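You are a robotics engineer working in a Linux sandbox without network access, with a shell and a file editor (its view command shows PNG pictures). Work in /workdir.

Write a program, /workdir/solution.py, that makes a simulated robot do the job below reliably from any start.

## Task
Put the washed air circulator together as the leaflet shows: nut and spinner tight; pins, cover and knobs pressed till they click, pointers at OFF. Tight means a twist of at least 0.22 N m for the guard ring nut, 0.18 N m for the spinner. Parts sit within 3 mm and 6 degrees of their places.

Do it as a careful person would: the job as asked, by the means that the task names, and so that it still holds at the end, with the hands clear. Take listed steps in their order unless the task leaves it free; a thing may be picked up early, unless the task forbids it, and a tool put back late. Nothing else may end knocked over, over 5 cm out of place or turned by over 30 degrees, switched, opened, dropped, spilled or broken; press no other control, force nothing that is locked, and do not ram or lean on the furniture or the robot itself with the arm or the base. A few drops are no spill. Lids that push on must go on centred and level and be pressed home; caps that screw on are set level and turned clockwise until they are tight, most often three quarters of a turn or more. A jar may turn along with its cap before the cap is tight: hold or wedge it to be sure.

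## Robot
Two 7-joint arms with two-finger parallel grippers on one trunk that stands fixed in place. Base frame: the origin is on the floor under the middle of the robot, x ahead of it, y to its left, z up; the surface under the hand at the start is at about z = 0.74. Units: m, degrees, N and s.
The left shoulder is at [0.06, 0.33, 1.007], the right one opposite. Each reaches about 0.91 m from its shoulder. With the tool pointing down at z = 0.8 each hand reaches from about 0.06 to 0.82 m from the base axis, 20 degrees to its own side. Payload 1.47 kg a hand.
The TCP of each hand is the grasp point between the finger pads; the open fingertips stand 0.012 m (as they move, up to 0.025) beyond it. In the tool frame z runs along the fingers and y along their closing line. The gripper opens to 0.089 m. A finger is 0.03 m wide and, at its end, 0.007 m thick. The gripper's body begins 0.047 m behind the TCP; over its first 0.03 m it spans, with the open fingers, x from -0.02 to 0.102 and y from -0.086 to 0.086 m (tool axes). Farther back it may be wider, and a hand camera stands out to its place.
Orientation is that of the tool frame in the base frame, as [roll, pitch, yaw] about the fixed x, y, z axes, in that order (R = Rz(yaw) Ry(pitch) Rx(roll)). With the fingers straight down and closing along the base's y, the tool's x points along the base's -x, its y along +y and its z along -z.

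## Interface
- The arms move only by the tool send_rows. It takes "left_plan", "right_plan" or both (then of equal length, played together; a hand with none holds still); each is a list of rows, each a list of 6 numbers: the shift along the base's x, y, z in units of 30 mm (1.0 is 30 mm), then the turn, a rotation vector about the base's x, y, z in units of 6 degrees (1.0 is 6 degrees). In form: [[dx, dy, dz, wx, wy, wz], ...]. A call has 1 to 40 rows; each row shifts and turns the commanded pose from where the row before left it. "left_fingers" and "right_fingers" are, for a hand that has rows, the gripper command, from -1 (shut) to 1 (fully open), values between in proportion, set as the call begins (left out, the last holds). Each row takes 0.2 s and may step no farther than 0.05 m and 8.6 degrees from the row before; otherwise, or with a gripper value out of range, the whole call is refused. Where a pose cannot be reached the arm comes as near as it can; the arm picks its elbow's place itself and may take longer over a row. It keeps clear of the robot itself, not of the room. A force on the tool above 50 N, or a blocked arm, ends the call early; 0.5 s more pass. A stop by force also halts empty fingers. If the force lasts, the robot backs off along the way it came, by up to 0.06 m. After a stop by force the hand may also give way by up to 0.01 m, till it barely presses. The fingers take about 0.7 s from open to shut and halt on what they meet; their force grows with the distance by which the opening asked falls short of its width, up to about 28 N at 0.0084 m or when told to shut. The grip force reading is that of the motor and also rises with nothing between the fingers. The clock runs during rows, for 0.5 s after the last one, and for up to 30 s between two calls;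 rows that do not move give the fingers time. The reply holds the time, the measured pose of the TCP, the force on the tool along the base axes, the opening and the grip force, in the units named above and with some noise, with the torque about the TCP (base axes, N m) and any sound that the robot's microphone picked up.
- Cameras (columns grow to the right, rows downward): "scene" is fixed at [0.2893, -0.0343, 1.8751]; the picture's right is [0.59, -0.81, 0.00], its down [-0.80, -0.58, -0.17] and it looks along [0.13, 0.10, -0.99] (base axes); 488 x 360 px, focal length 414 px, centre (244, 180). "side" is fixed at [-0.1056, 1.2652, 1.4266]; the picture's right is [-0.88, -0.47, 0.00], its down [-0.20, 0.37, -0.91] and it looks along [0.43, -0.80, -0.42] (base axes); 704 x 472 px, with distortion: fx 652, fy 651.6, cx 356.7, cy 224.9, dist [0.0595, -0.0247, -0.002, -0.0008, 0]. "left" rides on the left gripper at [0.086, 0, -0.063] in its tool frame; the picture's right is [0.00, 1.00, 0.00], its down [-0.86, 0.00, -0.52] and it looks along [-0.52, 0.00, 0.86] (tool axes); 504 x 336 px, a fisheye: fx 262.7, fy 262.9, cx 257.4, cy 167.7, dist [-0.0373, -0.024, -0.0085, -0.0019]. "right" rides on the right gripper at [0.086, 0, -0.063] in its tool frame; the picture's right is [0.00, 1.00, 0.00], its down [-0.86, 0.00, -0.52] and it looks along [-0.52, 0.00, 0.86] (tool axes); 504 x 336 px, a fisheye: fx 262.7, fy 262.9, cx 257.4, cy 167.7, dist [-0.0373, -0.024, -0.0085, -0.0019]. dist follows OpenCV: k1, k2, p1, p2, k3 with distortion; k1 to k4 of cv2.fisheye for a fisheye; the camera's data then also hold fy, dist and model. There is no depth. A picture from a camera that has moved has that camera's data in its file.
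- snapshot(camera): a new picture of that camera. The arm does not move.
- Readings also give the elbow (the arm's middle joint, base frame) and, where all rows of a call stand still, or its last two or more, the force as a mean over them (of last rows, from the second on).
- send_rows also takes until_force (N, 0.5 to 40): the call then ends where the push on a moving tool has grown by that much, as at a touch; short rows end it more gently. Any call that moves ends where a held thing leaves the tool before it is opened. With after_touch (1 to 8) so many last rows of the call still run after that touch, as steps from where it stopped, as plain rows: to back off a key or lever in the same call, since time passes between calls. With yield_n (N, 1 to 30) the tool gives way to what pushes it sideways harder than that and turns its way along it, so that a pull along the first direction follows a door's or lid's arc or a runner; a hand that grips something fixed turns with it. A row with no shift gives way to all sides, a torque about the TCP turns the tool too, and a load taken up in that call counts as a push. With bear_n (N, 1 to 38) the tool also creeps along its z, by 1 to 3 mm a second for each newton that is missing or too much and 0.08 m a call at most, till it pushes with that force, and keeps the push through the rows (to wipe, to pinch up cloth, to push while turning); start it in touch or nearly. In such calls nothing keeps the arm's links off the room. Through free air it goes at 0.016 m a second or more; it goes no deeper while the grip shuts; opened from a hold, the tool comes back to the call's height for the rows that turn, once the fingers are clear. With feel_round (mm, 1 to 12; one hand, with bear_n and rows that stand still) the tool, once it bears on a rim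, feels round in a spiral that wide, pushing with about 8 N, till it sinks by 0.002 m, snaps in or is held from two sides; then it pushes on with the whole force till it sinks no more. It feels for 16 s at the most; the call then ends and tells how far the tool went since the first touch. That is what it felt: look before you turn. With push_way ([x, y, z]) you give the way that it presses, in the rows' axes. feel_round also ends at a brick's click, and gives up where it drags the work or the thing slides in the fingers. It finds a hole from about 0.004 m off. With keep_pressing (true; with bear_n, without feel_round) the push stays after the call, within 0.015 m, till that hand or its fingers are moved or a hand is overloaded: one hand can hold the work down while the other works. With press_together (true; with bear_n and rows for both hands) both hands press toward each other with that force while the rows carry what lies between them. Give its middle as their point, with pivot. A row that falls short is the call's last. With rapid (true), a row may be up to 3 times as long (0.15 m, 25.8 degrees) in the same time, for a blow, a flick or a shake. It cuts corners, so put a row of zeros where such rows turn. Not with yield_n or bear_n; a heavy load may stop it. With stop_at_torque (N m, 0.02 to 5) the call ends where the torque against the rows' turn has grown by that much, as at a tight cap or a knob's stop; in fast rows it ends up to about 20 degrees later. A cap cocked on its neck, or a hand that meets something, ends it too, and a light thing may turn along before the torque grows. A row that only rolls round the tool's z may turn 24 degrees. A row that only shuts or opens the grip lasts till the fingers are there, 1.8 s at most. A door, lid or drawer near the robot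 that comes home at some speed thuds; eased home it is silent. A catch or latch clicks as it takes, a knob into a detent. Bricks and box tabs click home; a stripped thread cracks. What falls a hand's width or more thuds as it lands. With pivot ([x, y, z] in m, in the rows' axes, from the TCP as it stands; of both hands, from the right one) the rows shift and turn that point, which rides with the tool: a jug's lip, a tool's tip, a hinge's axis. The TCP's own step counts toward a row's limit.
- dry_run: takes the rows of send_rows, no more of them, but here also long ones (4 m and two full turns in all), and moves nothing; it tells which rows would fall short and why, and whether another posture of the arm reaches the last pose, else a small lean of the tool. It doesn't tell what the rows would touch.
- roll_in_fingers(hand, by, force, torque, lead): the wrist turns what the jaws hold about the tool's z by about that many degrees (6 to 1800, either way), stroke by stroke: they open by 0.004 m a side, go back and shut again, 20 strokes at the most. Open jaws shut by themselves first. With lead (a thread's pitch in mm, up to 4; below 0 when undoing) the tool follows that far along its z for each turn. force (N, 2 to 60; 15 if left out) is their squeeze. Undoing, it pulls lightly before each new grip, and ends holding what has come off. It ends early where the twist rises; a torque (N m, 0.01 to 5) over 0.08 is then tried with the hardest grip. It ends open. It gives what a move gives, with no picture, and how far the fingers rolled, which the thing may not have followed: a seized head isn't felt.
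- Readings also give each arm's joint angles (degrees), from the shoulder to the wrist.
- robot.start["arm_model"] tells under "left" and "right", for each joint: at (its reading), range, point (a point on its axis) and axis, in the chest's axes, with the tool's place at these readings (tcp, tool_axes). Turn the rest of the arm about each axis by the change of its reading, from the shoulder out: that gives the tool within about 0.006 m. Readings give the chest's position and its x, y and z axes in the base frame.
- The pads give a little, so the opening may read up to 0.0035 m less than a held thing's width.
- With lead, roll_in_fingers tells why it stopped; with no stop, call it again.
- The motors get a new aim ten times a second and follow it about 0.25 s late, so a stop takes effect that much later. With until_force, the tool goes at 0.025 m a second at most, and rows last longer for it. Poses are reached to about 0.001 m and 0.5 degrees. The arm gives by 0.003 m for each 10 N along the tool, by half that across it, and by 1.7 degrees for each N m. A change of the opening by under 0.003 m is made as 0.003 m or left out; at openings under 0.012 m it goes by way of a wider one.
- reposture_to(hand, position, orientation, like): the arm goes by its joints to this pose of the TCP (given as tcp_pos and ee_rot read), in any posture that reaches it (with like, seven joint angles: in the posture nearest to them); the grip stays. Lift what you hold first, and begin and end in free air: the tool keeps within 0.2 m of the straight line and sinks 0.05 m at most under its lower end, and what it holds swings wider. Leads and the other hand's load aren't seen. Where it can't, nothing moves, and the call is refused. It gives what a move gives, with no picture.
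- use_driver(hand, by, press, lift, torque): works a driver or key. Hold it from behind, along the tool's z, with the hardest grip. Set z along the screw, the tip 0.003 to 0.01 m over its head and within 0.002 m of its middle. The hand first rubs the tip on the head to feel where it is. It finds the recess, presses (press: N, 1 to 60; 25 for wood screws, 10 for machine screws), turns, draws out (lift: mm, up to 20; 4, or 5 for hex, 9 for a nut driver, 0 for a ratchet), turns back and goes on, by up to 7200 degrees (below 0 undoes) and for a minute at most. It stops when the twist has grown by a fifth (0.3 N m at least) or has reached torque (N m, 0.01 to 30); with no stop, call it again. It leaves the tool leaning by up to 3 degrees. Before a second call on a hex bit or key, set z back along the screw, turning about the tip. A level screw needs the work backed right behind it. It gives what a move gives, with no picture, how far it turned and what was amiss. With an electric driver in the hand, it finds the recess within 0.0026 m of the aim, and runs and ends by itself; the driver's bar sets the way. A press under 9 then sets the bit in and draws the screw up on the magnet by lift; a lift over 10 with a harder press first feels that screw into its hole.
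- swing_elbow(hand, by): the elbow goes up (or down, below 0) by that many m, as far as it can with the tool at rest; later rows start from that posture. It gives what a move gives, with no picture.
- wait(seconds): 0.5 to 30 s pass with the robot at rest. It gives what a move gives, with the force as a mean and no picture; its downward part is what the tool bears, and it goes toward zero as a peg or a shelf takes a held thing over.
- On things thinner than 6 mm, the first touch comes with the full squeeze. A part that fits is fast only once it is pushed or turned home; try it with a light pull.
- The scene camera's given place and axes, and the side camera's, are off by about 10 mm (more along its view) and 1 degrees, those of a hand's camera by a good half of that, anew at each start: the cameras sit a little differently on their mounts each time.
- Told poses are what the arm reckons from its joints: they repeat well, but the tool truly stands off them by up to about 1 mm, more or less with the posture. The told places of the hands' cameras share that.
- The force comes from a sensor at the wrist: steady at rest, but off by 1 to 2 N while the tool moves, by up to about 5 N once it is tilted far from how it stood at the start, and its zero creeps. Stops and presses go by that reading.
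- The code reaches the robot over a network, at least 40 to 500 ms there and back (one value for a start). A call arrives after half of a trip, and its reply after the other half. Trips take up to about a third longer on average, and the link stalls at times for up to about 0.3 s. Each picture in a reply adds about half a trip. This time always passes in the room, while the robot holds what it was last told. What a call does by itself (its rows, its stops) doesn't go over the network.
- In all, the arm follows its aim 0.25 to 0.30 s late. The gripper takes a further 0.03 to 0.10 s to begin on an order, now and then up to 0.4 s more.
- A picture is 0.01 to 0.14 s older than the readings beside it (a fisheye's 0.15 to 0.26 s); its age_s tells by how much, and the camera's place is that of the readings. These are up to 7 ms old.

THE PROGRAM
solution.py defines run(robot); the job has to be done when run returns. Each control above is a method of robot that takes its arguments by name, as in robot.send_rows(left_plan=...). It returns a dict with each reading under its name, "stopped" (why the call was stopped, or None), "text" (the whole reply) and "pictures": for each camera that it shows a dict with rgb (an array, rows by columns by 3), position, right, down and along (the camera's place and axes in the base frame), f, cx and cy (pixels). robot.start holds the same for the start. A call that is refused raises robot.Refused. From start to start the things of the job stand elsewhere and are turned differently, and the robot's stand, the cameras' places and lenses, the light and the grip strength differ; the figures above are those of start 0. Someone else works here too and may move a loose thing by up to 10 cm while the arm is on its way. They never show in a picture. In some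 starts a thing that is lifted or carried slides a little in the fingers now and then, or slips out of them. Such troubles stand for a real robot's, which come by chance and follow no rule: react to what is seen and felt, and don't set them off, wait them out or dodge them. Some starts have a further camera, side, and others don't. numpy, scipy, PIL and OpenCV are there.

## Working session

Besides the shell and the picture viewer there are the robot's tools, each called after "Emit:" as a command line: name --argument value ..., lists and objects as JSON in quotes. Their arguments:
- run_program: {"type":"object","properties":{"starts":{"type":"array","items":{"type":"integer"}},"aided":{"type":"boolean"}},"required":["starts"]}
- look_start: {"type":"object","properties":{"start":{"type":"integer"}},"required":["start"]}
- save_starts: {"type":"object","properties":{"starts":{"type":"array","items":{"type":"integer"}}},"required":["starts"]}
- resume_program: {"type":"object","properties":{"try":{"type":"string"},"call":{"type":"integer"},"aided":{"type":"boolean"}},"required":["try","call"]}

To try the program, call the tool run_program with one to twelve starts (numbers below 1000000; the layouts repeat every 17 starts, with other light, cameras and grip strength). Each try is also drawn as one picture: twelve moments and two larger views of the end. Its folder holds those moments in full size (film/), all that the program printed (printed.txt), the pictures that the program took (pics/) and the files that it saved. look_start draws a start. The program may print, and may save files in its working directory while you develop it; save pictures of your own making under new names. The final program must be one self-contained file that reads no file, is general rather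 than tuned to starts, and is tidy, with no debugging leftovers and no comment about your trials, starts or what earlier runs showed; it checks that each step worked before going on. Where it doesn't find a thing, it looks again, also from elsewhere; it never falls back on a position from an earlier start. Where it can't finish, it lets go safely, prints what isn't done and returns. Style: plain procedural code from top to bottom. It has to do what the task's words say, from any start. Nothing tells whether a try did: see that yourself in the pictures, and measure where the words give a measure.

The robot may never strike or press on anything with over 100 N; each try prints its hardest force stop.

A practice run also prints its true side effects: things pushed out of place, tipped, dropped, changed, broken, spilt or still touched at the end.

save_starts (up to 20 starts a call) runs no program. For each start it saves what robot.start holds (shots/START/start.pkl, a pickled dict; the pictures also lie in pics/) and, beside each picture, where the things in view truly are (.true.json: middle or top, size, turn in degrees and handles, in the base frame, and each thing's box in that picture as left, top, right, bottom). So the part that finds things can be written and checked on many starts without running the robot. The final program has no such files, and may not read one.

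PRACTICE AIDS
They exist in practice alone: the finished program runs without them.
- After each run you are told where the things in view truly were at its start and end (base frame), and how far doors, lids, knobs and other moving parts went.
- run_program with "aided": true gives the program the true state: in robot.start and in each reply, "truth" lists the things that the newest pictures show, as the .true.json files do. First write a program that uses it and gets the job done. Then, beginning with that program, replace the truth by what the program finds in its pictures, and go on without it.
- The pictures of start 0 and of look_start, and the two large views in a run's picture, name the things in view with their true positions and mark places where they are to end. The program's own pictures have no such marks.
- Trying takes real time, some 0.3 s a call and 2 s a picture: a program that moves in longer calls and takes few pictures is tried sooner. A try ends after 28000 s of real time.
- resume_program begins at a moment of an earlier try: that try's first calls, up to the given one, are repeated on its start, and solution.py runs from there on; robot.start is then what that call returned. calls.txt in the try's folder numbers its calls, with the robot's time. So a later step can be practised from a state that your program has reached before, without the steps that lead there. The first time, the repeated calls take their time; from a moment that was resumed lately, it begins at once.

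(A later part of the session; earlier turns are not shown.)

```bash
cd /workdir && cat src/d_move.py src/e_see.py src/f_fit.py
```

```text
# ---------------------------------------------------------------- moving

def note(reply):
    link['reply'] = reply
    link['clicks'] = link.get('clicks', 0) + ('snap' in str(reply.get('heard')))
    return reply


def reading(hand, what):
    return np.array(link['reply'][f'{hand}_{what}'], float)


def tool(hand):
    """The measured tool frame."""
    turn = Rotation.from_euler('xyz', reading(hand, 'ee_rot'), degrees=True).as_rotvec()
    return nudge(np.r_[reading(hand, 'tcp_pos'), turn])


def follow(hand, frames, **options):
    """Sends the hand through the frames, a row each. Returns why it was stopped, if it was."""
    for first in range(0, len(frames), 40):
        rows = []
        for frame in frames[first:first + 40]:
            turn = Rotation.from_matrix(frame[:3, :3] @ aim[hand][:3, :3].T).as_rotvec(degrees=True)
            rows.append(np.r_[(frame - aim[hand])[:3, 3] / 0.03, turn / 6].tolist())
            aim[hand] = frame
        reply = note(link['robot'].send_rows(**{hand + '_plan': rows}, **options))
        if reply['stopped'] or any('out of reach' in key for key in reply):
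            aim[hand] = tool(hand)
            return reply['stopped'] or 'out of reach'
    return None


def glide(hand, goal, step=0.02, turn=6, rest=0, **options):
    """Moves the tool to a frame in a straight line."""
    start = aim[hand]
    shift = (goal - start)[:3, 3]
    rotation = Rotation.from_matrix(goal[:3, :3] @ start[:3, :3].T).as_rotvec()
    count = int(max(length(shift) / step, np.degrees(length(rotation)) / turn)) + 1
    frames = []
    for share in np.arange(1, count + 1) / count:
        frames.append(nudge(np.r_[start[:3, 3] + share * shift, share * rotation]))
        frames[-1][:3, :3] = frames[-1][:3, :3] @ start[:3, :3]
    return follow(hand, frames + [goal] * rest, **options)


def fingers(hand, opening):
    follow(hand, [aim[hand]], **{hand + '_fingers': float(np.clip(2 * opening / WIDE - 1, -1, 1))})
    return float(reading(hand, 'opening'))


def route(hand, start, goal, height):
    """Three legs of poses from start to goal: up, round the shoulder at no less than the height, and down."""
    ends = np.array([start, goal])
    bearings = bearing(hand, ends)
    ends[:, 3] = wrap(ends[:, 3] - bearings)
    ends[:, 0], ends[:, 1] = length((ends[:, :3] - shoulder(hand))[:, :2]), bearings
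    corners = ends[[0, 0, 1, 1]]
    corners[1:3, 2] = np.maximum(corners[1:3, 2], height)
    legs = []
    for a, b in zip(corners, corners[1:]):
        out, swing, rise, turn, lean = b - a
        count = max(length([out, np.radians(swing) * max(a[0], b[0]), rise]) / 0.025, np.hypot(turn + swing, lean) / 6.5)
        leg = np.linspace(a, b, int(count) + 2)[1:]
        leg[:, 3] += leg[:, 1]
        leg[:, :2] = (shoulder(hand) + leg[:, :1] * toward(leg[:, 1]))[:, :2]
        legs.append(within_reach(hand, leg))
    return legs


def reposture(hand, frame):
    """Takes the tool to a frame by the arm's joints, so that the elbow ends up on top."""
    angles = Rotation.from_matrix(frame[:3, :3]).as_euler('xyz', degrees=True)
    reply = note(link['robot'].reposture_to(hand=hand, position=frame[:3, 3].tolist(), orientation=angles.tolist(),
                                            like=posture(hand, frame)[1].tolist()))
    aim[hand] = tool(hand)
    return reply['stopped']


def travel(hand, goal):
    """Takes the hand and its load to a tool frame, as low as clears everything on the way."""
    start, end = tool_pose(aim[hand]), tool_pose(goal)
    stretch = length((end - start)[:3]) / 0.15 + abs(end[4] - start[4]) / 40
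    by_joints = hand not in held and (stretch > 1 or abs(wrap(end[3] - start[3])) > 60 or abs(reading(hand, 'joint angles')[2]) > 20)
    least = min(0.025, *(room(hand, np.array([aim[hand], goal])) - 0.002))
    for height in np.arange(min(start[2], end[2]), 1.12, 0.01):
        up, across, down = (tool_frame(leg) for leg in route(hand, start, end, height))
        sagging = across.copy()
        sagging[:, 2, 3] -= by_joints * 0.05 * min(stretch, 1) * np.sin(np.linspace(0, np.pi, len(across)))
        if room(hand, sagging).min() >= max(least, 0.02 * min(stretch * 3, 1)):
            break
    rows = [*up, up[-1], *across, across[-1], *down, down[-1]]
    if by_joints and not (height > start[2] and follow(hand, up)):
        try:
            if not reposture(hand, across[-1]):
                rows = [*down, down[-1]]
        except link['robot'].Refused:
            rows = [*across, across[-1], *down, down[-1]]
    stop = link['reply']['stopped'] if by_joints else None
    stop = stop or follow(hand, rows)
    if stop:
        raise Setback(f'the {hand} arm was stopped on its way: {stop}')


def park(hand):
    """Takes the hand up and out to its own side."""
    x, y, side = (0.38, 0.50, 25) if hand == 'left' else (0.50, -0.31, 3)
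    spot = tool_frame([x, y, 1.0, side, 5])
    if length((aim[hand] - spot)[:3, 3]) > 0.01:
        travel(hand, spot)


def call_on(hand):
    """Makes room for a hand."""
    park(HANDS[hand == 'left'])


# ---------------------------------------------------------------- cameras

def view_of(hand, picture):
    turn = Rotation.from_matrix(np.stack([picture['right'], picture['down'], picture['along']], 1))
    rgb = picture['rgb'].astype(np.float32)
    lit = rgb[rgb.min(-1) > 40]
    rgb /= np.median(lit / lit.mean(-1, keepdims=True), 0)
    told = nudge(np.r_[picture['position'], turn.as_rotvec()])
    return dict(picture, rgb=rgb, hand=hand, told=told, tool=told @ inverse(CAMERA), opening=float(reading(hand, 'opening')))


def snap(hand):
    return view_of(hand, link['robot'].snapshot(camera=hand)['pictures'][hand])


def look(hand, point, distance, turn=0, lean=25):
    """A picture of a point from about that distance, turn from the arm's bearing and lean."""
    options = []
    for share in (1, 0.6, 0.2):
        for extra in (0, 0.03, 0.06, 0.1):
            for more in (0, -8, 8, -16, 16, -26, 26, 36, -36):
                frame = tool_frame([0, 0, 0, bearing(hand, point) + share * turn, min(lean + more, 66)])
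                options.append(upright(*(point - apply(frame @ CAMERA, (distance + extra) * UP))) @ frame)
    options = np.array(options)
    travel(hand, options[np.argmin(np.maximum(strain(hand, options), 0.85) + 10 * (room(hand, options, WIDE) < 0.02))])
    if reading(hand, 'opening') < WIDE - 0.005:
        fingers(hand, WIDE)
    return snap(hand)


def eye(view):
    return view['told'] @ nudge(mount[view['hand']])


def project(view, points):
    """Fisheye pixels of points that are given in the camera's frame."""
    radius = length(points[..., :2]) + 1e-12
    angle = np.minimum(np.arctan2(radius, points[..., 2]), 1.25)
    bent = angle * np.polyval(np.r_[view['dist'][::-1], 1], angle ** 2)
    return points[..., :2] * (bent / radius)[..., None] * [view['f'], view['fy']] + [view['cx'], view['cy']]


def in_sight(view, points):
    """Which points lie in the picture and not behind the gripper."""
    pixels = project(view, apply(inverse(eye(view)), points))
    seen = (pixels > 5).all(-1) & (pixels < np.array(view['rgb'].shape[1::-1]) - 6).all(-1)
    seen &= length(pixels - [view['cx'], view['cy']]) < 0.92 * view['f']
    origin = (inverse(view['tool']) @ eye(view))[:3, 3]
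    rays = apply(inverse(view['tool']), points) - origin + 1e-9
    tip, half = fingertip(view['opening']), view['opening'] / 2
    boxes = [((-0.016, half - 0.0008, -0.1), (0.016, half + 0.008, tip + 0.001)),
             ((-0.016, half, -0.1), (0.016, half + 0.016, tip - 0.006)),
             ((-0.018, half - 0.006, -0.1), (0.018, half + 0.03, tip - 0.034)),
             ((-0.03, 0, -0.1), (0.03, 0.08, -0.04))]
    for box in boxes:
        for mirror in ([1, 1, 1], [1, -1, 1]):
            ends = (np.multiply(box, mirror) - origin) / rays[..., None, :]
            seen &= ends.min(-2).max(-1) > np.minimum(ends.max(-2).min(-1), 1)
    return seen


def sample(view, pixels):
    pixels = pixels.astype(np.float32)
    return cv2.remap(view['rgb'], pixels[..., 0], pixels[..., 1], cv2.INTER_CUBIC)


def colours(view, points):
    return sample(view, project(view, apply(inverse(eye(view)), points)))


# ---------------------------------------------------------------- shapes and how they are fitted to pictures

# Weights on red, green and blue that tell a part from what lies round it.
LIGHT, DARK, BLUE, ORANGE, RED = (0.33, 0.33, 0.33), (-0.33, -0.33, -0.33), (-1, 0, 1), (1, 0, -1), (1, -0.5, -0.5)

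# Cylinders (tint, middle, radius, bottom, top) show their outline and hide what is behind them.
POSTS = {
    'body': [(DARK, AXIS, 0.0155, 0.100, 0.118), (None, AXIS, 0.040, 0.05, 0.100), (None, AXIS, 0.005, 0.1, 0.161),
             (RED, PEG, 0.0017, 0.100, 0.107), (None, (0, 0.047), 0.015, 0.026, 0.09), (None, (0, -0.047), 0.015, 0.026, 0.09)],
    'knob': [(BLUE, AXIS, 0.0133, 0.001, 0.016)],
    'nut': [(DARK, AXIS, 0.0248, 0.001, 0.014)],
    'spinner': [(ORANGE, AXIS, 0.0147, 0.001, 0.017)],
    'cover': [(BLUE, AXIS, 0.0207, 0.008, 0.0157), (BLUE, AXIS, 0.014, 0, 0.008)],
    'pin': [(ORANGE, AXIS, 0.0068, 0.013, 0.0262), (ORANGE, AXIS, 0.0025, 0.0008, 0.013)],
}
# Circles (tint inside, middle, radius, height, half): half is 1 for the near, -1 for the far one, 0 for both.
RINGS = {
    'body': [(LIGHT, AXIS, 0.040, 0.100, -1)],
    'nut': [(DARK, AXIS, 0.0160, 0.014, -1), (LIGHT, AXIS, 0.0245, 0.014, 1)],
    'socket': [(LIGHT, AXIS, 0.011, 0.016, 0), (DARK, AXIS, 0.0033, 0.016, 0)],
    'impeller': [(DARK, AXIS, 0.0037, 0.026, 0), (LIGHT, AXIS, 0.019, 0.026, 0)],
    'rear guard': [(BLUE, AXIS, 0.040, 0.003, 0), (ORANGE, AXIS, 0.0166, 0.0027, 0), (RED, PEG, 0.0053, 0.003, 0),
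                   (BLUE, AXIS, 0.0892, 0.0405, -1)] + [(DARK, lug, 0.003, 0.040, 0) for lug in LUGS],
    'rim': [(BLUE, AXIS, 0.0892, 0.0405, -1)] + [(DARK, lug, 0.003, 0.040, 0) for lug in LUGS]
    + [(BLUE, lug, 0.0095, 0.040, -1) for lug in LUGS],
    'front guard': [(LIGHT, AXIS, 0.021, 0.054, 0), (DARK, AXIS, 0.0142, 0.0535, 0), (LIGHT, AXIS, 0.0893, 0.005, 1)]
    + [(DARK, lug, 0.003, 0.009, 0) for lug in LUGS] + [(LIGHT, lug, 0.0095, 0.009, -1) for lug in LUGS],
}
# Rounded boxes (tint, middle, half sizes, corner radius, height, half).
PLATES = {'body': [(LIGHT, (-0.025, 0), (0.114, 0.084), 0.029, 0.025, -1)],
          'tray': [(LIGHT, AXIS, (0.155, 0.165), 0.015, 0.011, -1)],
          'pointer': [(LIGHT, (-0.0076, 0), (0.0055, 0.0013), 0.0013, 0.0174, 0)]}


def crosses(points, origin, post, reach):
    """Whether rays from the origin through the points meet a cylinder within `reach` times their length."""
    _, middle, radius, bottom, top = post
    rays, start = points - origin + 1e-9, origin[:2] - middle
    ends = (np.array([bottom + 2e-4, top - 2e-4]) - origin[2]) / rays[:, 2:]
    first, last = ends.min(1), np.minimum(ends.max(1), reach)
    nearest = np.clip(-(rays[:, :2] @ start) / (rays[:, :2] ** 2).sum(1), first, last)
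    return (first < last) & (length(start + nearest[:, None] * rays[:, :2]) < radius - 2e-4)


def edges(shape, origin):
    """The edge points of a shape that show from the origin, with their tangents, outward normals and tints."""
    found = []

    def rim(tint, middle, radius, height, half, sizes=(0, 0)):
        normals = toward(np.linspace(0, 360, int(16 + radius * 700), endpoint=False) + 3)
        points = np.r_[middle, height] + radius * normals + np.sign(normals) * np.r_[sizes, 0]
        for axis in np.flatnonzero(sizes[::-1]):
            for normal in (np.eye(3)[axis], -np.eye(3)[axis]):
                run = np.linspace(-1, 1, 14)[:, None] * np.eye(3)[1 - axis] * sizes[1 - axis]
                points = np.r_[points, np.r_[middle, height] + normal * (sizes[axis] + radius) + run]
                normals = np.r_[normals, normal + 0 * run]
        keep = half * ((origin - points) * normals).sum(1) >= 0
        found.append((points[keep], np.cross(UP, normals[keep]), normals[keep], tint))

    for ring in RINGS.get(shape, []):
        rim(*ring)
    for tint, middle, sizes, radius, height, half in PLATES.get(shape, []):
        rim(tint, middle, radius, height, half, np.subtract(sizes, radius))
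    posts = POSTS.get(shape, [])
    for tint, middle, radius, bottom, top in (post for post in posts if post[0]):
        rim(tint, middle, radius, top, np.sign(top - origin[2]))
        rim(tint, middle, radius, bottom, np.sign(origin[2] - bottom))
        spread = np.degrees(np.arccos(min(radius / length(origin[:2] - middle), 1)))
        normals = toward(heading(origin[:2] - middle) + np.repeat([-spread, spread], 5))
        heights = np.tile(np.linspace(bottom, top, 7)[1:-1], 2)
        found.append((np.r_[middle, 0] + radius * normals + heights[:, None] * UP, UP + 0 * normals, normals, tint))
    points, tangents, normals = (np.vstack([edge[i] for edge in found]) for i in range(3))
    tints = np.vstack([np.tile(edge[3], (len(edge[0]), 1)) for edge in found])
    keep = np.ones(len(points), bool)
    for post in posts:
        keep &= ~crosses(points, origin, post, 1 if shape in RINGS else 9)
    return points[keep], tangents[keep], normals[keep], tints[keep]


def match(view, name, frame, window):
    """Looks across each edge point for the picture's edge: points, their edges' pixels and normals, and how many were sought."""
    to_camera = inverse(eye(view)) @ frame
    points, tangents, normals, tints = edges(kind(name), inverse(to_camera)[:3, 3])
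    pixels, ahead, outside = (project(view, apply(to_camera, points + 1e-4 * way)) for way in (0, tangents, normals))
    along = (ahead - pixels) / (length(ahead - pixels)[:, None] + 1e-12)
    across = along[:, ::-1] * [1, -1]
    across *= np.sign(((outside - pixels) * across).sum(1))[:, None]
    steps = np.arange(-window - 1, window + 1.1, 0.5)
    lines = pixels[:, None] + steps[:, None] * across[:, None]
    profile = sum((sample(view, lines + k * along[:, None]) * tints[:, None]).sum(-1) for k in (-1, 0, 1)) / 3
    fall = profile[:, :-2] - profile[:, 2:]
    peak = np.argmax(fall[:, 1:-1] * np.exp(-0.5 * (steps[2:-2] / window) ** 2), 1)
    before, top, after = (fall[np.arange(len(peak)), peak + k] for k in range(3))
    offset = steps[peak + 2] + 0.5 * np.clip(0.5 * (before - after) / np.minimum(before - 2 * top + after, -1e-6), -1, 1)
    seen = in_sight(view, apply(frame, points))
    good = seen & (top > 3)
    return points[good], (pixels + offset[:, None] * across)[good], across[good], seen.sum()


FLAT, SLIDE = (0.02, 0.02, 0, 0, 0, 0.2), (0.02, 0.02, 0, 0, 0, 0)


def fit(name, frame, views, play=SLIDE, windows=(8, 5, 3, 2), about=None, calibrate=False):
    """Moves a thing's frame onto its edges in the views, within its play along and about the axes of `about`.

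    With calibrate, the camera's mount is fitted too. Returns the frame and the share of its edges that agree.
    """
    hand, about = views[0]['hand'], frame if about is None else about
    local = inverse(about) @ frame
    play = np.r_[play, np.array([0.01] * 3 + [0.02] * 3) * calibrate]
    values = np.r_[np.zeros(6), mount[hand]]
    free = play > 0

    def misfit(chosen):
        values[free] = chosen
        gaps = []
        for view, (points, pixels, across, _) in zip(views, matches):
            to_camera = inverse(view['told'] @ nudge(values[6:])) @ about @ nudge(values[:6]) @ local
            gaps.append(dot(project(view, apply(to_camera, points)) - pixels, across))
        return np.concatenate(gaps + [chosen / play[free]])

    for window in windows:
        matches = [match(view, name, about @ nudge(values[:6]) @ local, window) for view in views]
        result = least_squares(misfit, values[free], loss='cauchy', f_scale=max(0.35, window / 6), x_scale=play[free], max_nfev=10)
        gaps = misfit(result.x)[:-free.sum()]
        mount[hand] = values[6:].copy()
    return about @ nudge(values[:6]) @ local, (abs(gaps) < 0.8).sum() / max(sum(found[3] for found in matches), 12)
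```

```bash
cd /workdir && cat src/g_find.py src/h_survey.py
```

```text
# ---------------------------------------------------------------- finding things in a picture

CYAN = (-1, 1, 0)
# Pairs of circles (tint, middle, height, inner radius, outer radius) between which a thing stands out.
MARKS = {
    'body': [(DARK, AXIS, 0.109, 0.008, 0.030)] * 2 + [(LIGHT, (x, y), 0.025, 0.018, 0.042) for x in (-0.11, 0.06) for y in (-0.055, 0.055)],
    'tray': [(LIGHT, (x, y), 0.008, 0.014, 0.036) for x in (-0.13, 0.13) for y in (-0.14, 0.14)],
    'knob': [(BLUE, AXIS, 0.009, 0.010, 0.020)],
    'cover': [(BLUE, AXIS, 0.012, 0.018, 0.027)],
    'spinner': [(ORANGE, AXIS, 0.009, 0.012, 0.021)],
    'pin': [(ORANGE, AXIS, 0.007, 0.005, 0.013)],
    'nut': [(DARK, AXIS, 0.008, 0.020, 0.031), (DARK, AXIS, 0.008, 0.020, 0.004)],
    'impeller': [(CYAN, AXIS, 0.026, 0.013, 0.086), (CYAN, AXIS, 0.015, 0.06, 0.086), (LIGHT, AXIS, 0.026, 0.01, 0.001)],
    'rear guard': [(BLUE, AXIS, 0.003, 0.022, 0.011), (BLUE, AXIS, 0.038, 0.086, 0.1)],
    'front guard': [(LIGHT, AXIS, 0.054, 0.018, 0.008), (LIGHT, AXIS, 0.007, 0.086, 0.097)],
}
# What tells a thing's turn: (tint, radius, height, where it lies in the thing's frame).
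POINTERS = {'knob': (LIGHT, 0.008, 0.0174, [180]), 'rear guard': (RED, 0.0315, 0.003, [180]),
            'front guard': (LIGHT, 0.104, 0.009, [180, -60, 60]), 'pin': (ORANGE, 0.015, 0.007, [180])}


def shade(view, points, tint):
    return np.log(np.maximum(colours(view, points), 0) + 8) @ np.array(tint, np.float32)


def spots(view, shape, around, reach, step=0.003):
    """Frames near `around` at which a thing stands out in the view, the likeliest first, with their scores."""
    across = np.arange(-reach, reach + 1e-9, step)
    grid = np.stack(np.meshgrid(across, across, [0]), -1)[:, :, 0]
    ring = toward(np.arange(0, 360, 30.0))
    score = np.zeros(grid.shape[:2], np.float32)
    for tint, middle, height, inner, outer in MARKS[shape]:
        middles = apply(around, grid + np.r_[middle, height])
        within, without = (shade(view, (middles[:, :, None] + r * ring).reshape(len(grid), -1, 3), tint) for r in (inner, outer))
        if not sum(tint):
            without = np.maximum(without, 0)
        contrast = np.tanh((within - without) / 0.5).reshape(score.shape + (-1,)).mean(-1)
        score += contrast * in_sight(view, middles) / len(MARKS[shape])
    smooth = cv2.GaussianBlur(score, (0, 0), 0.7)
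    peaks = (smooth == cv2.dilate(smooth, np.ones((5, 5)))) & (score > 0.15)
    order = np.argsort(-score[peaks])
    return [(around @ upright(*at), value) for at, value in zip(grid[peaks][order], score[peaks][order])]


def turned(view, shape, frame):
    """The frame, turned about its axis to where the thing's pointer is seen."""
    if shape not in POINTERS:
        return frame
    tint, radius, height, angles = POINTERS[shape]
    turns = np.arange(-180, 180.0) / len(angles)
    points = apply(frame, radius * toward(turns[:, None] + angles) + height * UP)
    values, seen = shade(view, points, tint), in_sight(view, points)
    values = np.where(seen, values, np.median(values)).mean(1)
    weights = np.maximum(values - (values.max() + np.median(values)) / 2, 0) * (abs(wrap((turns - turns[values.argmax()]) * len(angles))) < 40)
    return frame @ upright(yaw=heading(weights @ toward(turns * len(angles))) / len(angles))


# ---------------------------------------------------------------- looking the table over

PARTS = ['rear guard', 'front guard', 'impeller', 'cover', 'spinner', 'knob 1', 'knob 2', 'nut', 'pin 1', 'pin 2', 'pin 3']
SIDE = {'left': 1, 'right': -1}


def on_body(x=0.0, y=0.0, z=0.0):
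    return where['body'] @ upright(x, y, z)


def best_spot(shape, views, around, reach):
    """The frame at which a large thing fits best in any of the views, and the share of its edges that agree."""
    fits = [fit(shape, frame, [view], FLAT, (14, 9, 6, 4, 3, 2)) + (score,)
            for view in views for frame, score in spots(view, shape, around, reach, 0.005)[:5]]
    return max(fits, key=lambda found: found[1] + found[2], default=(None, 0))[:2]


def find_body():
    """Finds the body from where the hands stand, or else from a few other places."""
    around = upright(0.6, 0.05, TABLE)
    views = [view_of(hand, link['robot'].start['pictures'][hand]) for hand in HANDS]
    for x, y in ((0.5, 0.15), (0.6, 0.3), (0.4, 0.0), (None, None)):
        frame, share = best_spot('body', views, around, 0.32)
        if share > 0.42:
            where['body'] = link['bench'] = frame
            return
        if x:
            reposture('left', tool_frame([x, y, 1.08, 0, 20]))
            views = [snap('left')]
    raise Setback('the body is not to be seen')


def calibrate(hand):
    """Looks at the body from all round, to learn where it stands and how the hand's camera is mounted."""
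    call_on(hand)
    point = on_body(-0.03, 0, 0.06)[:3, 3]
    way = np.sign(reading(hand, 'joint angles')[6]) * SIDE[hand] or 1
    views = [look(hand, point, 0.23, way * turn, lean) for turn, lean in ((125, -5), (65, 25), (0, 45), (0, 10), (-65, 25), (-125, -5))]
    frame = best_spot('body', views[3:4], where['body'], 0.05)[0]
    frame, share = fit('body', where['body'] if frame is None else frame, views, FLAT, (20, 14, 9, 6, 4, 3, 2, 2), calibrate=True)
    if share < 0.5:
        mount[hand] = np.zeros(6)
        raise Setback(f'the {hand} camera does not agree with the shape of the body')
    where['body'] = link['bench'] = frame


def lying(frame):
    """The frame of a pin whose head lies at the origin of an upright frame, with its stem along -x."""
    return frame @ nudge([0, 0, 0.007, 0, np.pi / 2, 0]) @ upright(z=-0.02)


def stands(frame):
    return frame[2, 2] > 0.8


def hidden(view, shape, frame):
    """Whether a part at this frame would be inside or behind a known thing, the leaflet or the wall."""
    middle = apply(frame, BULK[shape][0][1] * 0.75 * UP)
    way = eye(view)[:3, 3] - middle
    line = middle + np.arange(0, 0.3, 0.006)[:, None] * way / length(way)
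    skip = [name for name in where if kind(name) in ('tray', 'socket')]
    return clearance(np.vstack([line, np.r_[middle[:2], TRAY_FLOOR + 0.002]]), skip).min() < 0.001


def refit(name, frame, views, windows=(6, 4, 3, 2)):
    """Fits a thing that rests on the table or a tray."""
    if stands(frame):
        return fit(name, frame, views, FLAT if kind(name) in ('rear guard', 'front guard', 'tray') else SLIDE, windows)
    free = len(views) > 1
    return fit(name, frame, views, (0.003 * free, 0.01, 0.01, 0.3, 0.1 * free, 0), windows)


def read_pointer(frame, view):
    """A knob's frame from its white pointer, and the share of the pointer's edges that agree."""
    return fit('pointer', turned(view, 'knob', frame), [view], (0.004, 0.004, 0, 0, 0, 0.3), (5, 3, 2, 2))


def sightings(shape, views, around):
    """Where loose things of a shape show in the views, the surest first."""
    found = []
    for view in views:
        spotted = [frame for frame, score in spots(view, shape, around, 0.24) if score > 0.45 and apply(inverse(where['body']), frame[:3, 3])[0] > -0.22]
        for frame in [frame for frame in spotted[:40] if not hidden(view, shape, frame)][:6]:
            ray = frame[:3, 3] - eye(view)[:3, 3]
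            frame = turned(view, shape, upright(*(ray * (floor(frame[:3, 3]) - frame[2, 3]) / ray[2])) @ frame)
            found.append(refit(shape, lying(frame) if shape == 'pin' else frame, [view]) + (view,))
        if shape == 'pin':
            found += [refit(shape, raised(frame, 0.003), [view], (2, 2)) + (view,) for name, frame in where.items() if kind(name) == 'socket']
    return sorted((sighting for sighting in found if sighting[1] > 0.45), key=lambda sighting: -sighting[1])


def survey(hand, variant=0):
    """Looks over the hand's half of the table and notes where the loose parts lie."""
    call_on(hand)
    side, turn = SIDE[hand], (0, 35, -35)[variant % 3]
    points = [on_body(-0.07, side * y, 0.01)[:3, 3] for y in ((0.30,) if hand == 'left' and not variant else (0.17, 0.36))]
    views = [look(hand, point, 0.30, turn, 25) for point in points]
    around, tray = on_body(-0.02, side * 0.25), f'tray {HANDS.index(hand)}'
    frame, share = best_spot('tray', views, around, 0.12)
    if share > 0.4:
        where[tray] = fit('tray', frame, views, FLAT, (3, 2))[0]
        for number, at in enumerate(SOCKETS if hand == 'right' else []):
            where[f'socket {number}'] = where[tray] @ upright(*at, 0.004)
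    for name in set(PARTS) - fixed:
        if name in where and side * apply(inverse(where['body']), where[name][:3, 3])[1] > 0:
            del where[name]
    for shape in dict.fromkeys(map(kind, PARTS)):
        names = [name for name in PARTS if kind(name) == shape and name not in where]
        for frame, _, view in sightings(shape, views, raised(around, 0.004)) if names else []:
            if names and not hidden(view, shape, frame):
                where[names.pop(0)] = frame


def find(name):
    """Surveys the table until the part shows."""
    first = name not in where or apply(inverse(where['body']), where[name][:3, 3])[1] < 0
    for variant in range(6):
        survey(HANDS[(first + variant) % 2], variant // 2)
        if name in where:
            return
    raise Setback(f'the {kind(name)} is not to be seen')


def two_views(hand, height):
    """Pictures of the assembly from two sides."""
    call_on(hand)
    point = on_body(-0.01, 0, height)[:3, 3]
    way = np.sign(reading(hand, 'joint angles')[6]) * -SIDE[hand] or 1
    return [look(hand, point, 0.22, way * turn, 45) for turn in (45, -45)]


def locate(hand):
    """Learns anew where the assembly stands, as this arm and its camera reckon it."""
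    name = next(name for name in ('front guard', 'rear guard', 'body') if name in fixed)
    views, old = two_views(hand, 0.06 if name == 'body' else 0.13), where[name]
    fits = (fit(name.replace('rear guard', 'rim'), old @ upright(yaw=yaw), views, (0.02, 0.02, 0.002, 0, 0, 0.2), (12, 8, 5, 3, 2))
            for yaw in (0, -6, 6, -12, -18, -24))
    frame = next((frame for frame, share in fits if share > 0.55), None)
    if frame is None:
        raise Setback(f'the {name} is not where it was')
    change = raised(frame, (old - frame)[2, 3]) @ inverse(old)
    for part in fixed:
        where[part] = change @ where[part]
```

```bash
cd /workdir && cat src/i_handle.py
```

```text
# ---------------------------------------------------------------- choosing how to take a part

# A part's width in the jaws, their gap on the way down, and how high over its foot their tips end.
GRIPS = {'knob': (0.0268, 0.040, 0.005), 'nut': (0.049, 0.062, 0.002), 'spinner': (0.029, 0.042, 0.004),
         'impeller': (0.038, 0.050, 0.0165), 'cover': (0.042, 0.055, 0.0085), 'pin': (0.014, 0.022, 0.017),
         'rear guard': (0.0075, 0.022, 0.032), 'front guard': (0.0412, 0.056, 0.044)}


def tips_at(point, side, lean, width, offset):
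    """The tool frame with the lowest edge of the fingertips at the point's height, and their `offset` along x over it."""
    frame = tool_frame([0, 0, 0, side, lean])
    tips = apply(frame, [(x, 0, fingertip(width)) for x in (offset, -0.015, 0.015)])
    return upright(*(point - np.r_[tips[0, :2], tips[1:, 2].min()])) @ frame


def upright_grips(shape):
    """Tool frames, in a standing part's frame, that take it from above."""
    width, _, low = GRIPS[shape]
    if shape == 'rear guard':
        return np.array([tips_at(0.086 * toward(at) + low * UP, at + turn, 0, width, 0)
                         for at in (135, 120, 150, 105, 225, 240, 210, 255) for turn in (-90, 90)])
    ways = [(low, lean, max(-lean / 2000, -0.012)) for lean in (0, 8, 16, 24, 32, 40)]
    if shape == 'pin':
        ways = [(low - 0.001, lean, -0.012) for lean in (0, 8, 16, 24, 32, 40)] + [(low - lean / 2200, lean, 0.011) for lean in (0, 8, 16)]
    return np.array([tips_at(height * UP, side, lean, width, offset) for side in range(0, 360, 15) for height, lean, offset in ways])


def crowding(frames, width, gap, skip, step=0.005):
    """How closely the hand comes to things as it shuts in each tool frame; from 1 on it is too close."""
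    points = np.vstack([hand_points(gap, step), finger_points(width, step)])
    return np.maximum(0.005 - clearance(apply(frames, points), skip).min(-1), 0) / 0.005


def burden(*costs):
    return sum(np.where(cost > 1, 5 * cost, cost ** 2) for cost in costs)


def choose(name, grips, seats, hands=HANDS):
    """The cost, hand, grip and seat that are easiest both where the part lies and where it goes."""
    best, (width, gap, _) = (40, None, None, None), GRIPS[kind(name)]
    crowded = crowding(where[name] @ grips, width, gap, [name])
    leans = abs(tool_pose(where[name] @ grips)[:, 4])
    for hand in hands:
        costs = burden(strain(hand, where[name] @ grips), crowded) + leans / 60
        for number in np.argsort(costs, kind='stable'):
            if costs[number] >= best[0]:
                break
            ends = costs[number] + burden(strain(hand, seats @ grips[number]))
            hopeful = np.argsort(ends, kind='stable')[:8]
            if ends[hopeful[0]] < best[0]:
                totals = ends[hopeful] + burden(crowding(seats[hopeful] @ grips[number], width, gap, [name]))
                if totals.min() < best[0]:
                    best = totals.min(), hand, grips[number], seats[hopeful[totals.argmin()]]
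    return best


def all_round(seat):
    return np.array([seat @ upright(yaw=yaw) for yaw in range(0, 360, 15)])


# ---------------------------------------------------------------- working by touch

STIFFNESS = 2500


def settle(hand, frame):
    """Brings the tool to a frame in free air and takes the force there as its zero."""
    aim[hand] = tool(hand)
    if glide(hand, frame, step=0.01, turn=4, rest=2):
        raise Setback(f'the {hand} hand was stopped')
    link['idle'] = reading(hand, 'wrist_force')


def push(hand):
    return reading(hand, 'wrist_force') - link['idle']


def bear_down(hand, goal, limit=3.5, step=0.002):
    """Steps the tool down to a frame, giving way sideways, until it bears with the limit or something clicks.

    Returns how far above the frame it is.
    """
    clicks = link['clicks']
    for _ in range(60):
        off, force = (tool(hand) - goal)[:3, 3], push(hand)
        if off[2] < 0.0004 or force[2] > limit or link['clicks'] > clicks:
            break
        touching = length(force) > 1.5
        sideways = force[:2] / STIFFNESS if touching else -0.6 * off[:2]
        down = min(step, (limit + 2.5 - force[2]) / STIFFNESS if touching else off[2])
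        if follow(hand, [upright(*sideways, -down) @ aim[hand]] * 2):
            raise Setback(f'the {hand} hand was stopped: {link["reply"]["stopped"]}')
    return (tool(hand) - goal)[2, 3]


def lift(hand, height):
    if glide(hand, raised(aim[hand], height), step=0.006):
        raise Setback(f'the {hand} hand was stopped as it rose: {link["reply"]["stopped"]}')


def load(hand):
    """The frame of the part in the hand."""
    return tool(hand) @ held[hand][1]


def regard(hand, resting=False):
    """Looks how the part sits in the fingers: where it rests it can only have been shifted, later it can slide down."""
    name, frame, view = held[hand][0], load(hand), snap(hand)
    about = frame @ upright(yaw=heading((inverse(frame) @ tool(hand))[:3, 1]) - 90)
    about[:3, 3] = apply(tool(hand), 0.02 * UP)
    play = (0.004, 0.002, 0, 0, 0, 0) if resting else (0, 0, 0.01, 0, 0, 0)
    if 'guard' in name:
        play = (0.004, 0.002, 0.004, 0.03, 0.03, 0.05)
    shape = kind(name).replace('knob', 'pointer')
    if shape == 'pointer' and resting:
        frame, share = read_pointer(frame, view)
    else:
        frame, share = max((fit(shape, raised(frame, -slide), [view], play, (7, 4, 3, 2), about) for slide in (0, 0.004, 0.008)[:1 if resting else 3]),
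                           key=lambda found: found[1])
    if share < 0.3:
        raise Setback(f'the {kind(name)} does not sit right in the fingers')
    held[hand] = name, inverse(tool(hand)) @ frame


def grasp(hand, name, frame, width, slack=0.003, step=0.004):
    """Lets the open fingers down round a part, to a tool frame, and shuts them."""
    settle(hand, raised(frame, 0.022))
    if bear_down(hand, frame, 3, step) > slack:
        raise Setback(f'the fingers met something beside the {kind(name)}')
    if not min(width, GRIPS[kind(name)][0]) - 0.0035 < fingers(hand, 0) < width + 0.003:
        raise Setback(f'the fingers did not close on the {kind(name)}')
    held[hand] = name, inverse(tool(hand)) @ where[name]


def hover(hand, name, grip, gap):
    """Brings the open hand over a part and looks whether that is still there."""
    call_on(hand)
    fingers(hand, gap)
    travel(hand, raised(where[name] @ grip, 0.045))
    view = snap(hand)
    frame, share = refit(name, where[name], [view], (10, 6, 4, 3, 2))
    if kind(name) == 'knob':
        frame, share = read_pointer(frame if share > 0.45 else where[name], view)
    if share < 0.35 or length((frame - where[name])[:3, 3]) > 0.008:
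        raise Setback(f'the {kind(name)} is not where it was')
    where[name] = frame


def pick(hand, name, grip):
    width, gap, _ = GRIPS[kind(name)]
    hover(hand, name, grip, gap)
    grasp(hand, name, where[name] @ grip, width)
    regard(hand, resting=True)
    lift(hand, 0.03)


# Where to try next when a part does not find its hole.
PROBES = [radius * toward(angle) for radius, count in ((0.0012, 6), (0.0024, 12)) for angle in np.arange(count) * 360 / count + radius * 25000]


def insert(hand, seat, depth, slack=0.002):
    """Lets the held part down onto a seat that it enters by `depth`, trying round about if it catches."""
    name = held[hand][0]
    travel(hand, raised(seat, depth + 0.012) @ inverse(held[hand][1]))
    regard(hand)
    goal = raised(seat, -0.002) @ inverse(held[hand][1])
    settle(hand, raised(goal, depth + 0.006))
    proud = bear_down(hand, goal) - 0.002
    if proud > slack:
        regard(hand)
        goal = raised(seat, -0.002) @ inverse(held[hand][1])
        proud = (tool(hand) - goal)[2, 3] - 0.002
    for probe in PROBES:
        if proud <= slack:
            return
        above = upright(*probe[:2], proud + 0.003) @ goal
        if follow(hand, [raised(aim[hand], (above - aim[hand])[2, 3])] * 2 + [above] * 2):
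            break
        proud = bear_down(hand, upright(*probe) @ goal, step=0.003) - 0.002
    if proud > slack:
        raise Setback(f'the {kind(name)} did not go into its place')


def let_go(hand, room_to_open=0.008):
    """Takes the load off the part, opens the fingers a little and draws them up."""
    name = held[hand][0]
    follow(hand, [raised(aim[hand], max(push(hand)[2], 0) / STIFFNESS)] * 2)
    where[name] = load(hand)
    del held[hand]
    fingers(hand, reading(hand, 'opening') + room_to_open)
    lift(hand, 0.03)


def press(name, point):
    """Presses straight down on a point with the shut fingertips until the part clicks."""
    ways = [(0, 0), (0, 0.011), (0, -0.011)] + [(lean, -0.0145) for lean in (8, 16, 24, 32, 40)]
    options = np.array([tips_at(point, side, lean, 0, offset) for lean, offset in ways for side in range(0, 360, 15)])
    crowded = burden(crowding(options, 0, 0, [name])) + abs(tool_pose(options)[:, 4]) / 40
    costs = np.array([burden(strain(hand, options)) + crowded for hand in HANDS])
    hand, frame = HANDS[costs.min(1).argmin()], options[costs.min(0).argmin()]
    call_on(hand)
    fingers(hand, 0)
    travel(hand, raised(frame, 0.02))
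    settle(hand, raised(frame, 0.008))
    start, clicks = aim[hand], link['clicks']
    bear_down(hand, raised(frame, -0.01), 44, 0.003)
    glide(hand, raised(start, 0.015), step=0.008)
    if link['clicks'] == clicks:
        raise Setback(f'the {kind(name)} did not click')
    fast.add(name)


def about_axis(point, turn, pitch):
    return upright(*point, turn) @ upright(*-point) @ upright(z=pitch * turn / 360)


def tighten(name, pitch, low, torque):
    """Turns a part clockwise on the shaft, stroke by stroke, until it resists with well over that torque."""
    hand, (width, gap, _) = 'left', GRIPS[name]
    locate(hand)
    point = on_body(z=low)[:3, 3]
    for lean, swing in ((0, 132), (5, 70), (8, 60), (12, 50), (16, 45), (22, 40)):
        start = tips_at(point, bearing(hand, point) + swing, lean, width, -0.0005 * lean)
        angles = np.linspace(0, 2 * swing, int(swing / (6 if lean == 0 else 4)) + 2)
        stroke = np.array([about_axis(point, -angle, pitch) @ start for angle in angles])
        if strain(hand, stroke).max() < 0.95:
            break
    fingers(hand, gap)
    travel(hand, raised(start, 0.03))
    settle(hand, raised(start, 0.02))
    if bear_down(hand, start, 4, 0.004) > 0.002:
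        raise Setback(f'the fingers met something beside the {name}')
    while turns.setdefault(name, 0) < 4000:
        idle, twists = reading(hand, 'torque')[2], [0]
        if abs(fingers(hand, 0) - width) > 0.003:
            raise Setback(f'the fingers did not close on the {name}')
        if follow(hand, stroke[1:], stop_at_torque=0.12):
            while len(twists) < 20 and name not in fast and (len(twists) < 3 or max(twists[-2:]) > 0.08):
                follow(hand, [about_axis(point, -1.5, pitch) @ aim[hand]] * 2)
                twists.append(reading(hand, 'torque')[2] - idle)
                if twists[-1] > 1.85 * torque or sum(twist > 1.35 * torque for twist in twists) > 3:
                    fast.add(name)
        fingers(hand, gap)
        aim[hand] = tool(hand)
        done = np.argmin(length((stroke - aim[hand])[:, :3, 0]))
        turns[name] += angles[done]
        if name in fast:
            return lift(hand, 0.03)
        follow(hand, [*stroke[done::-1], start])
    raise Setback(f'the {name} does not get tight')
```

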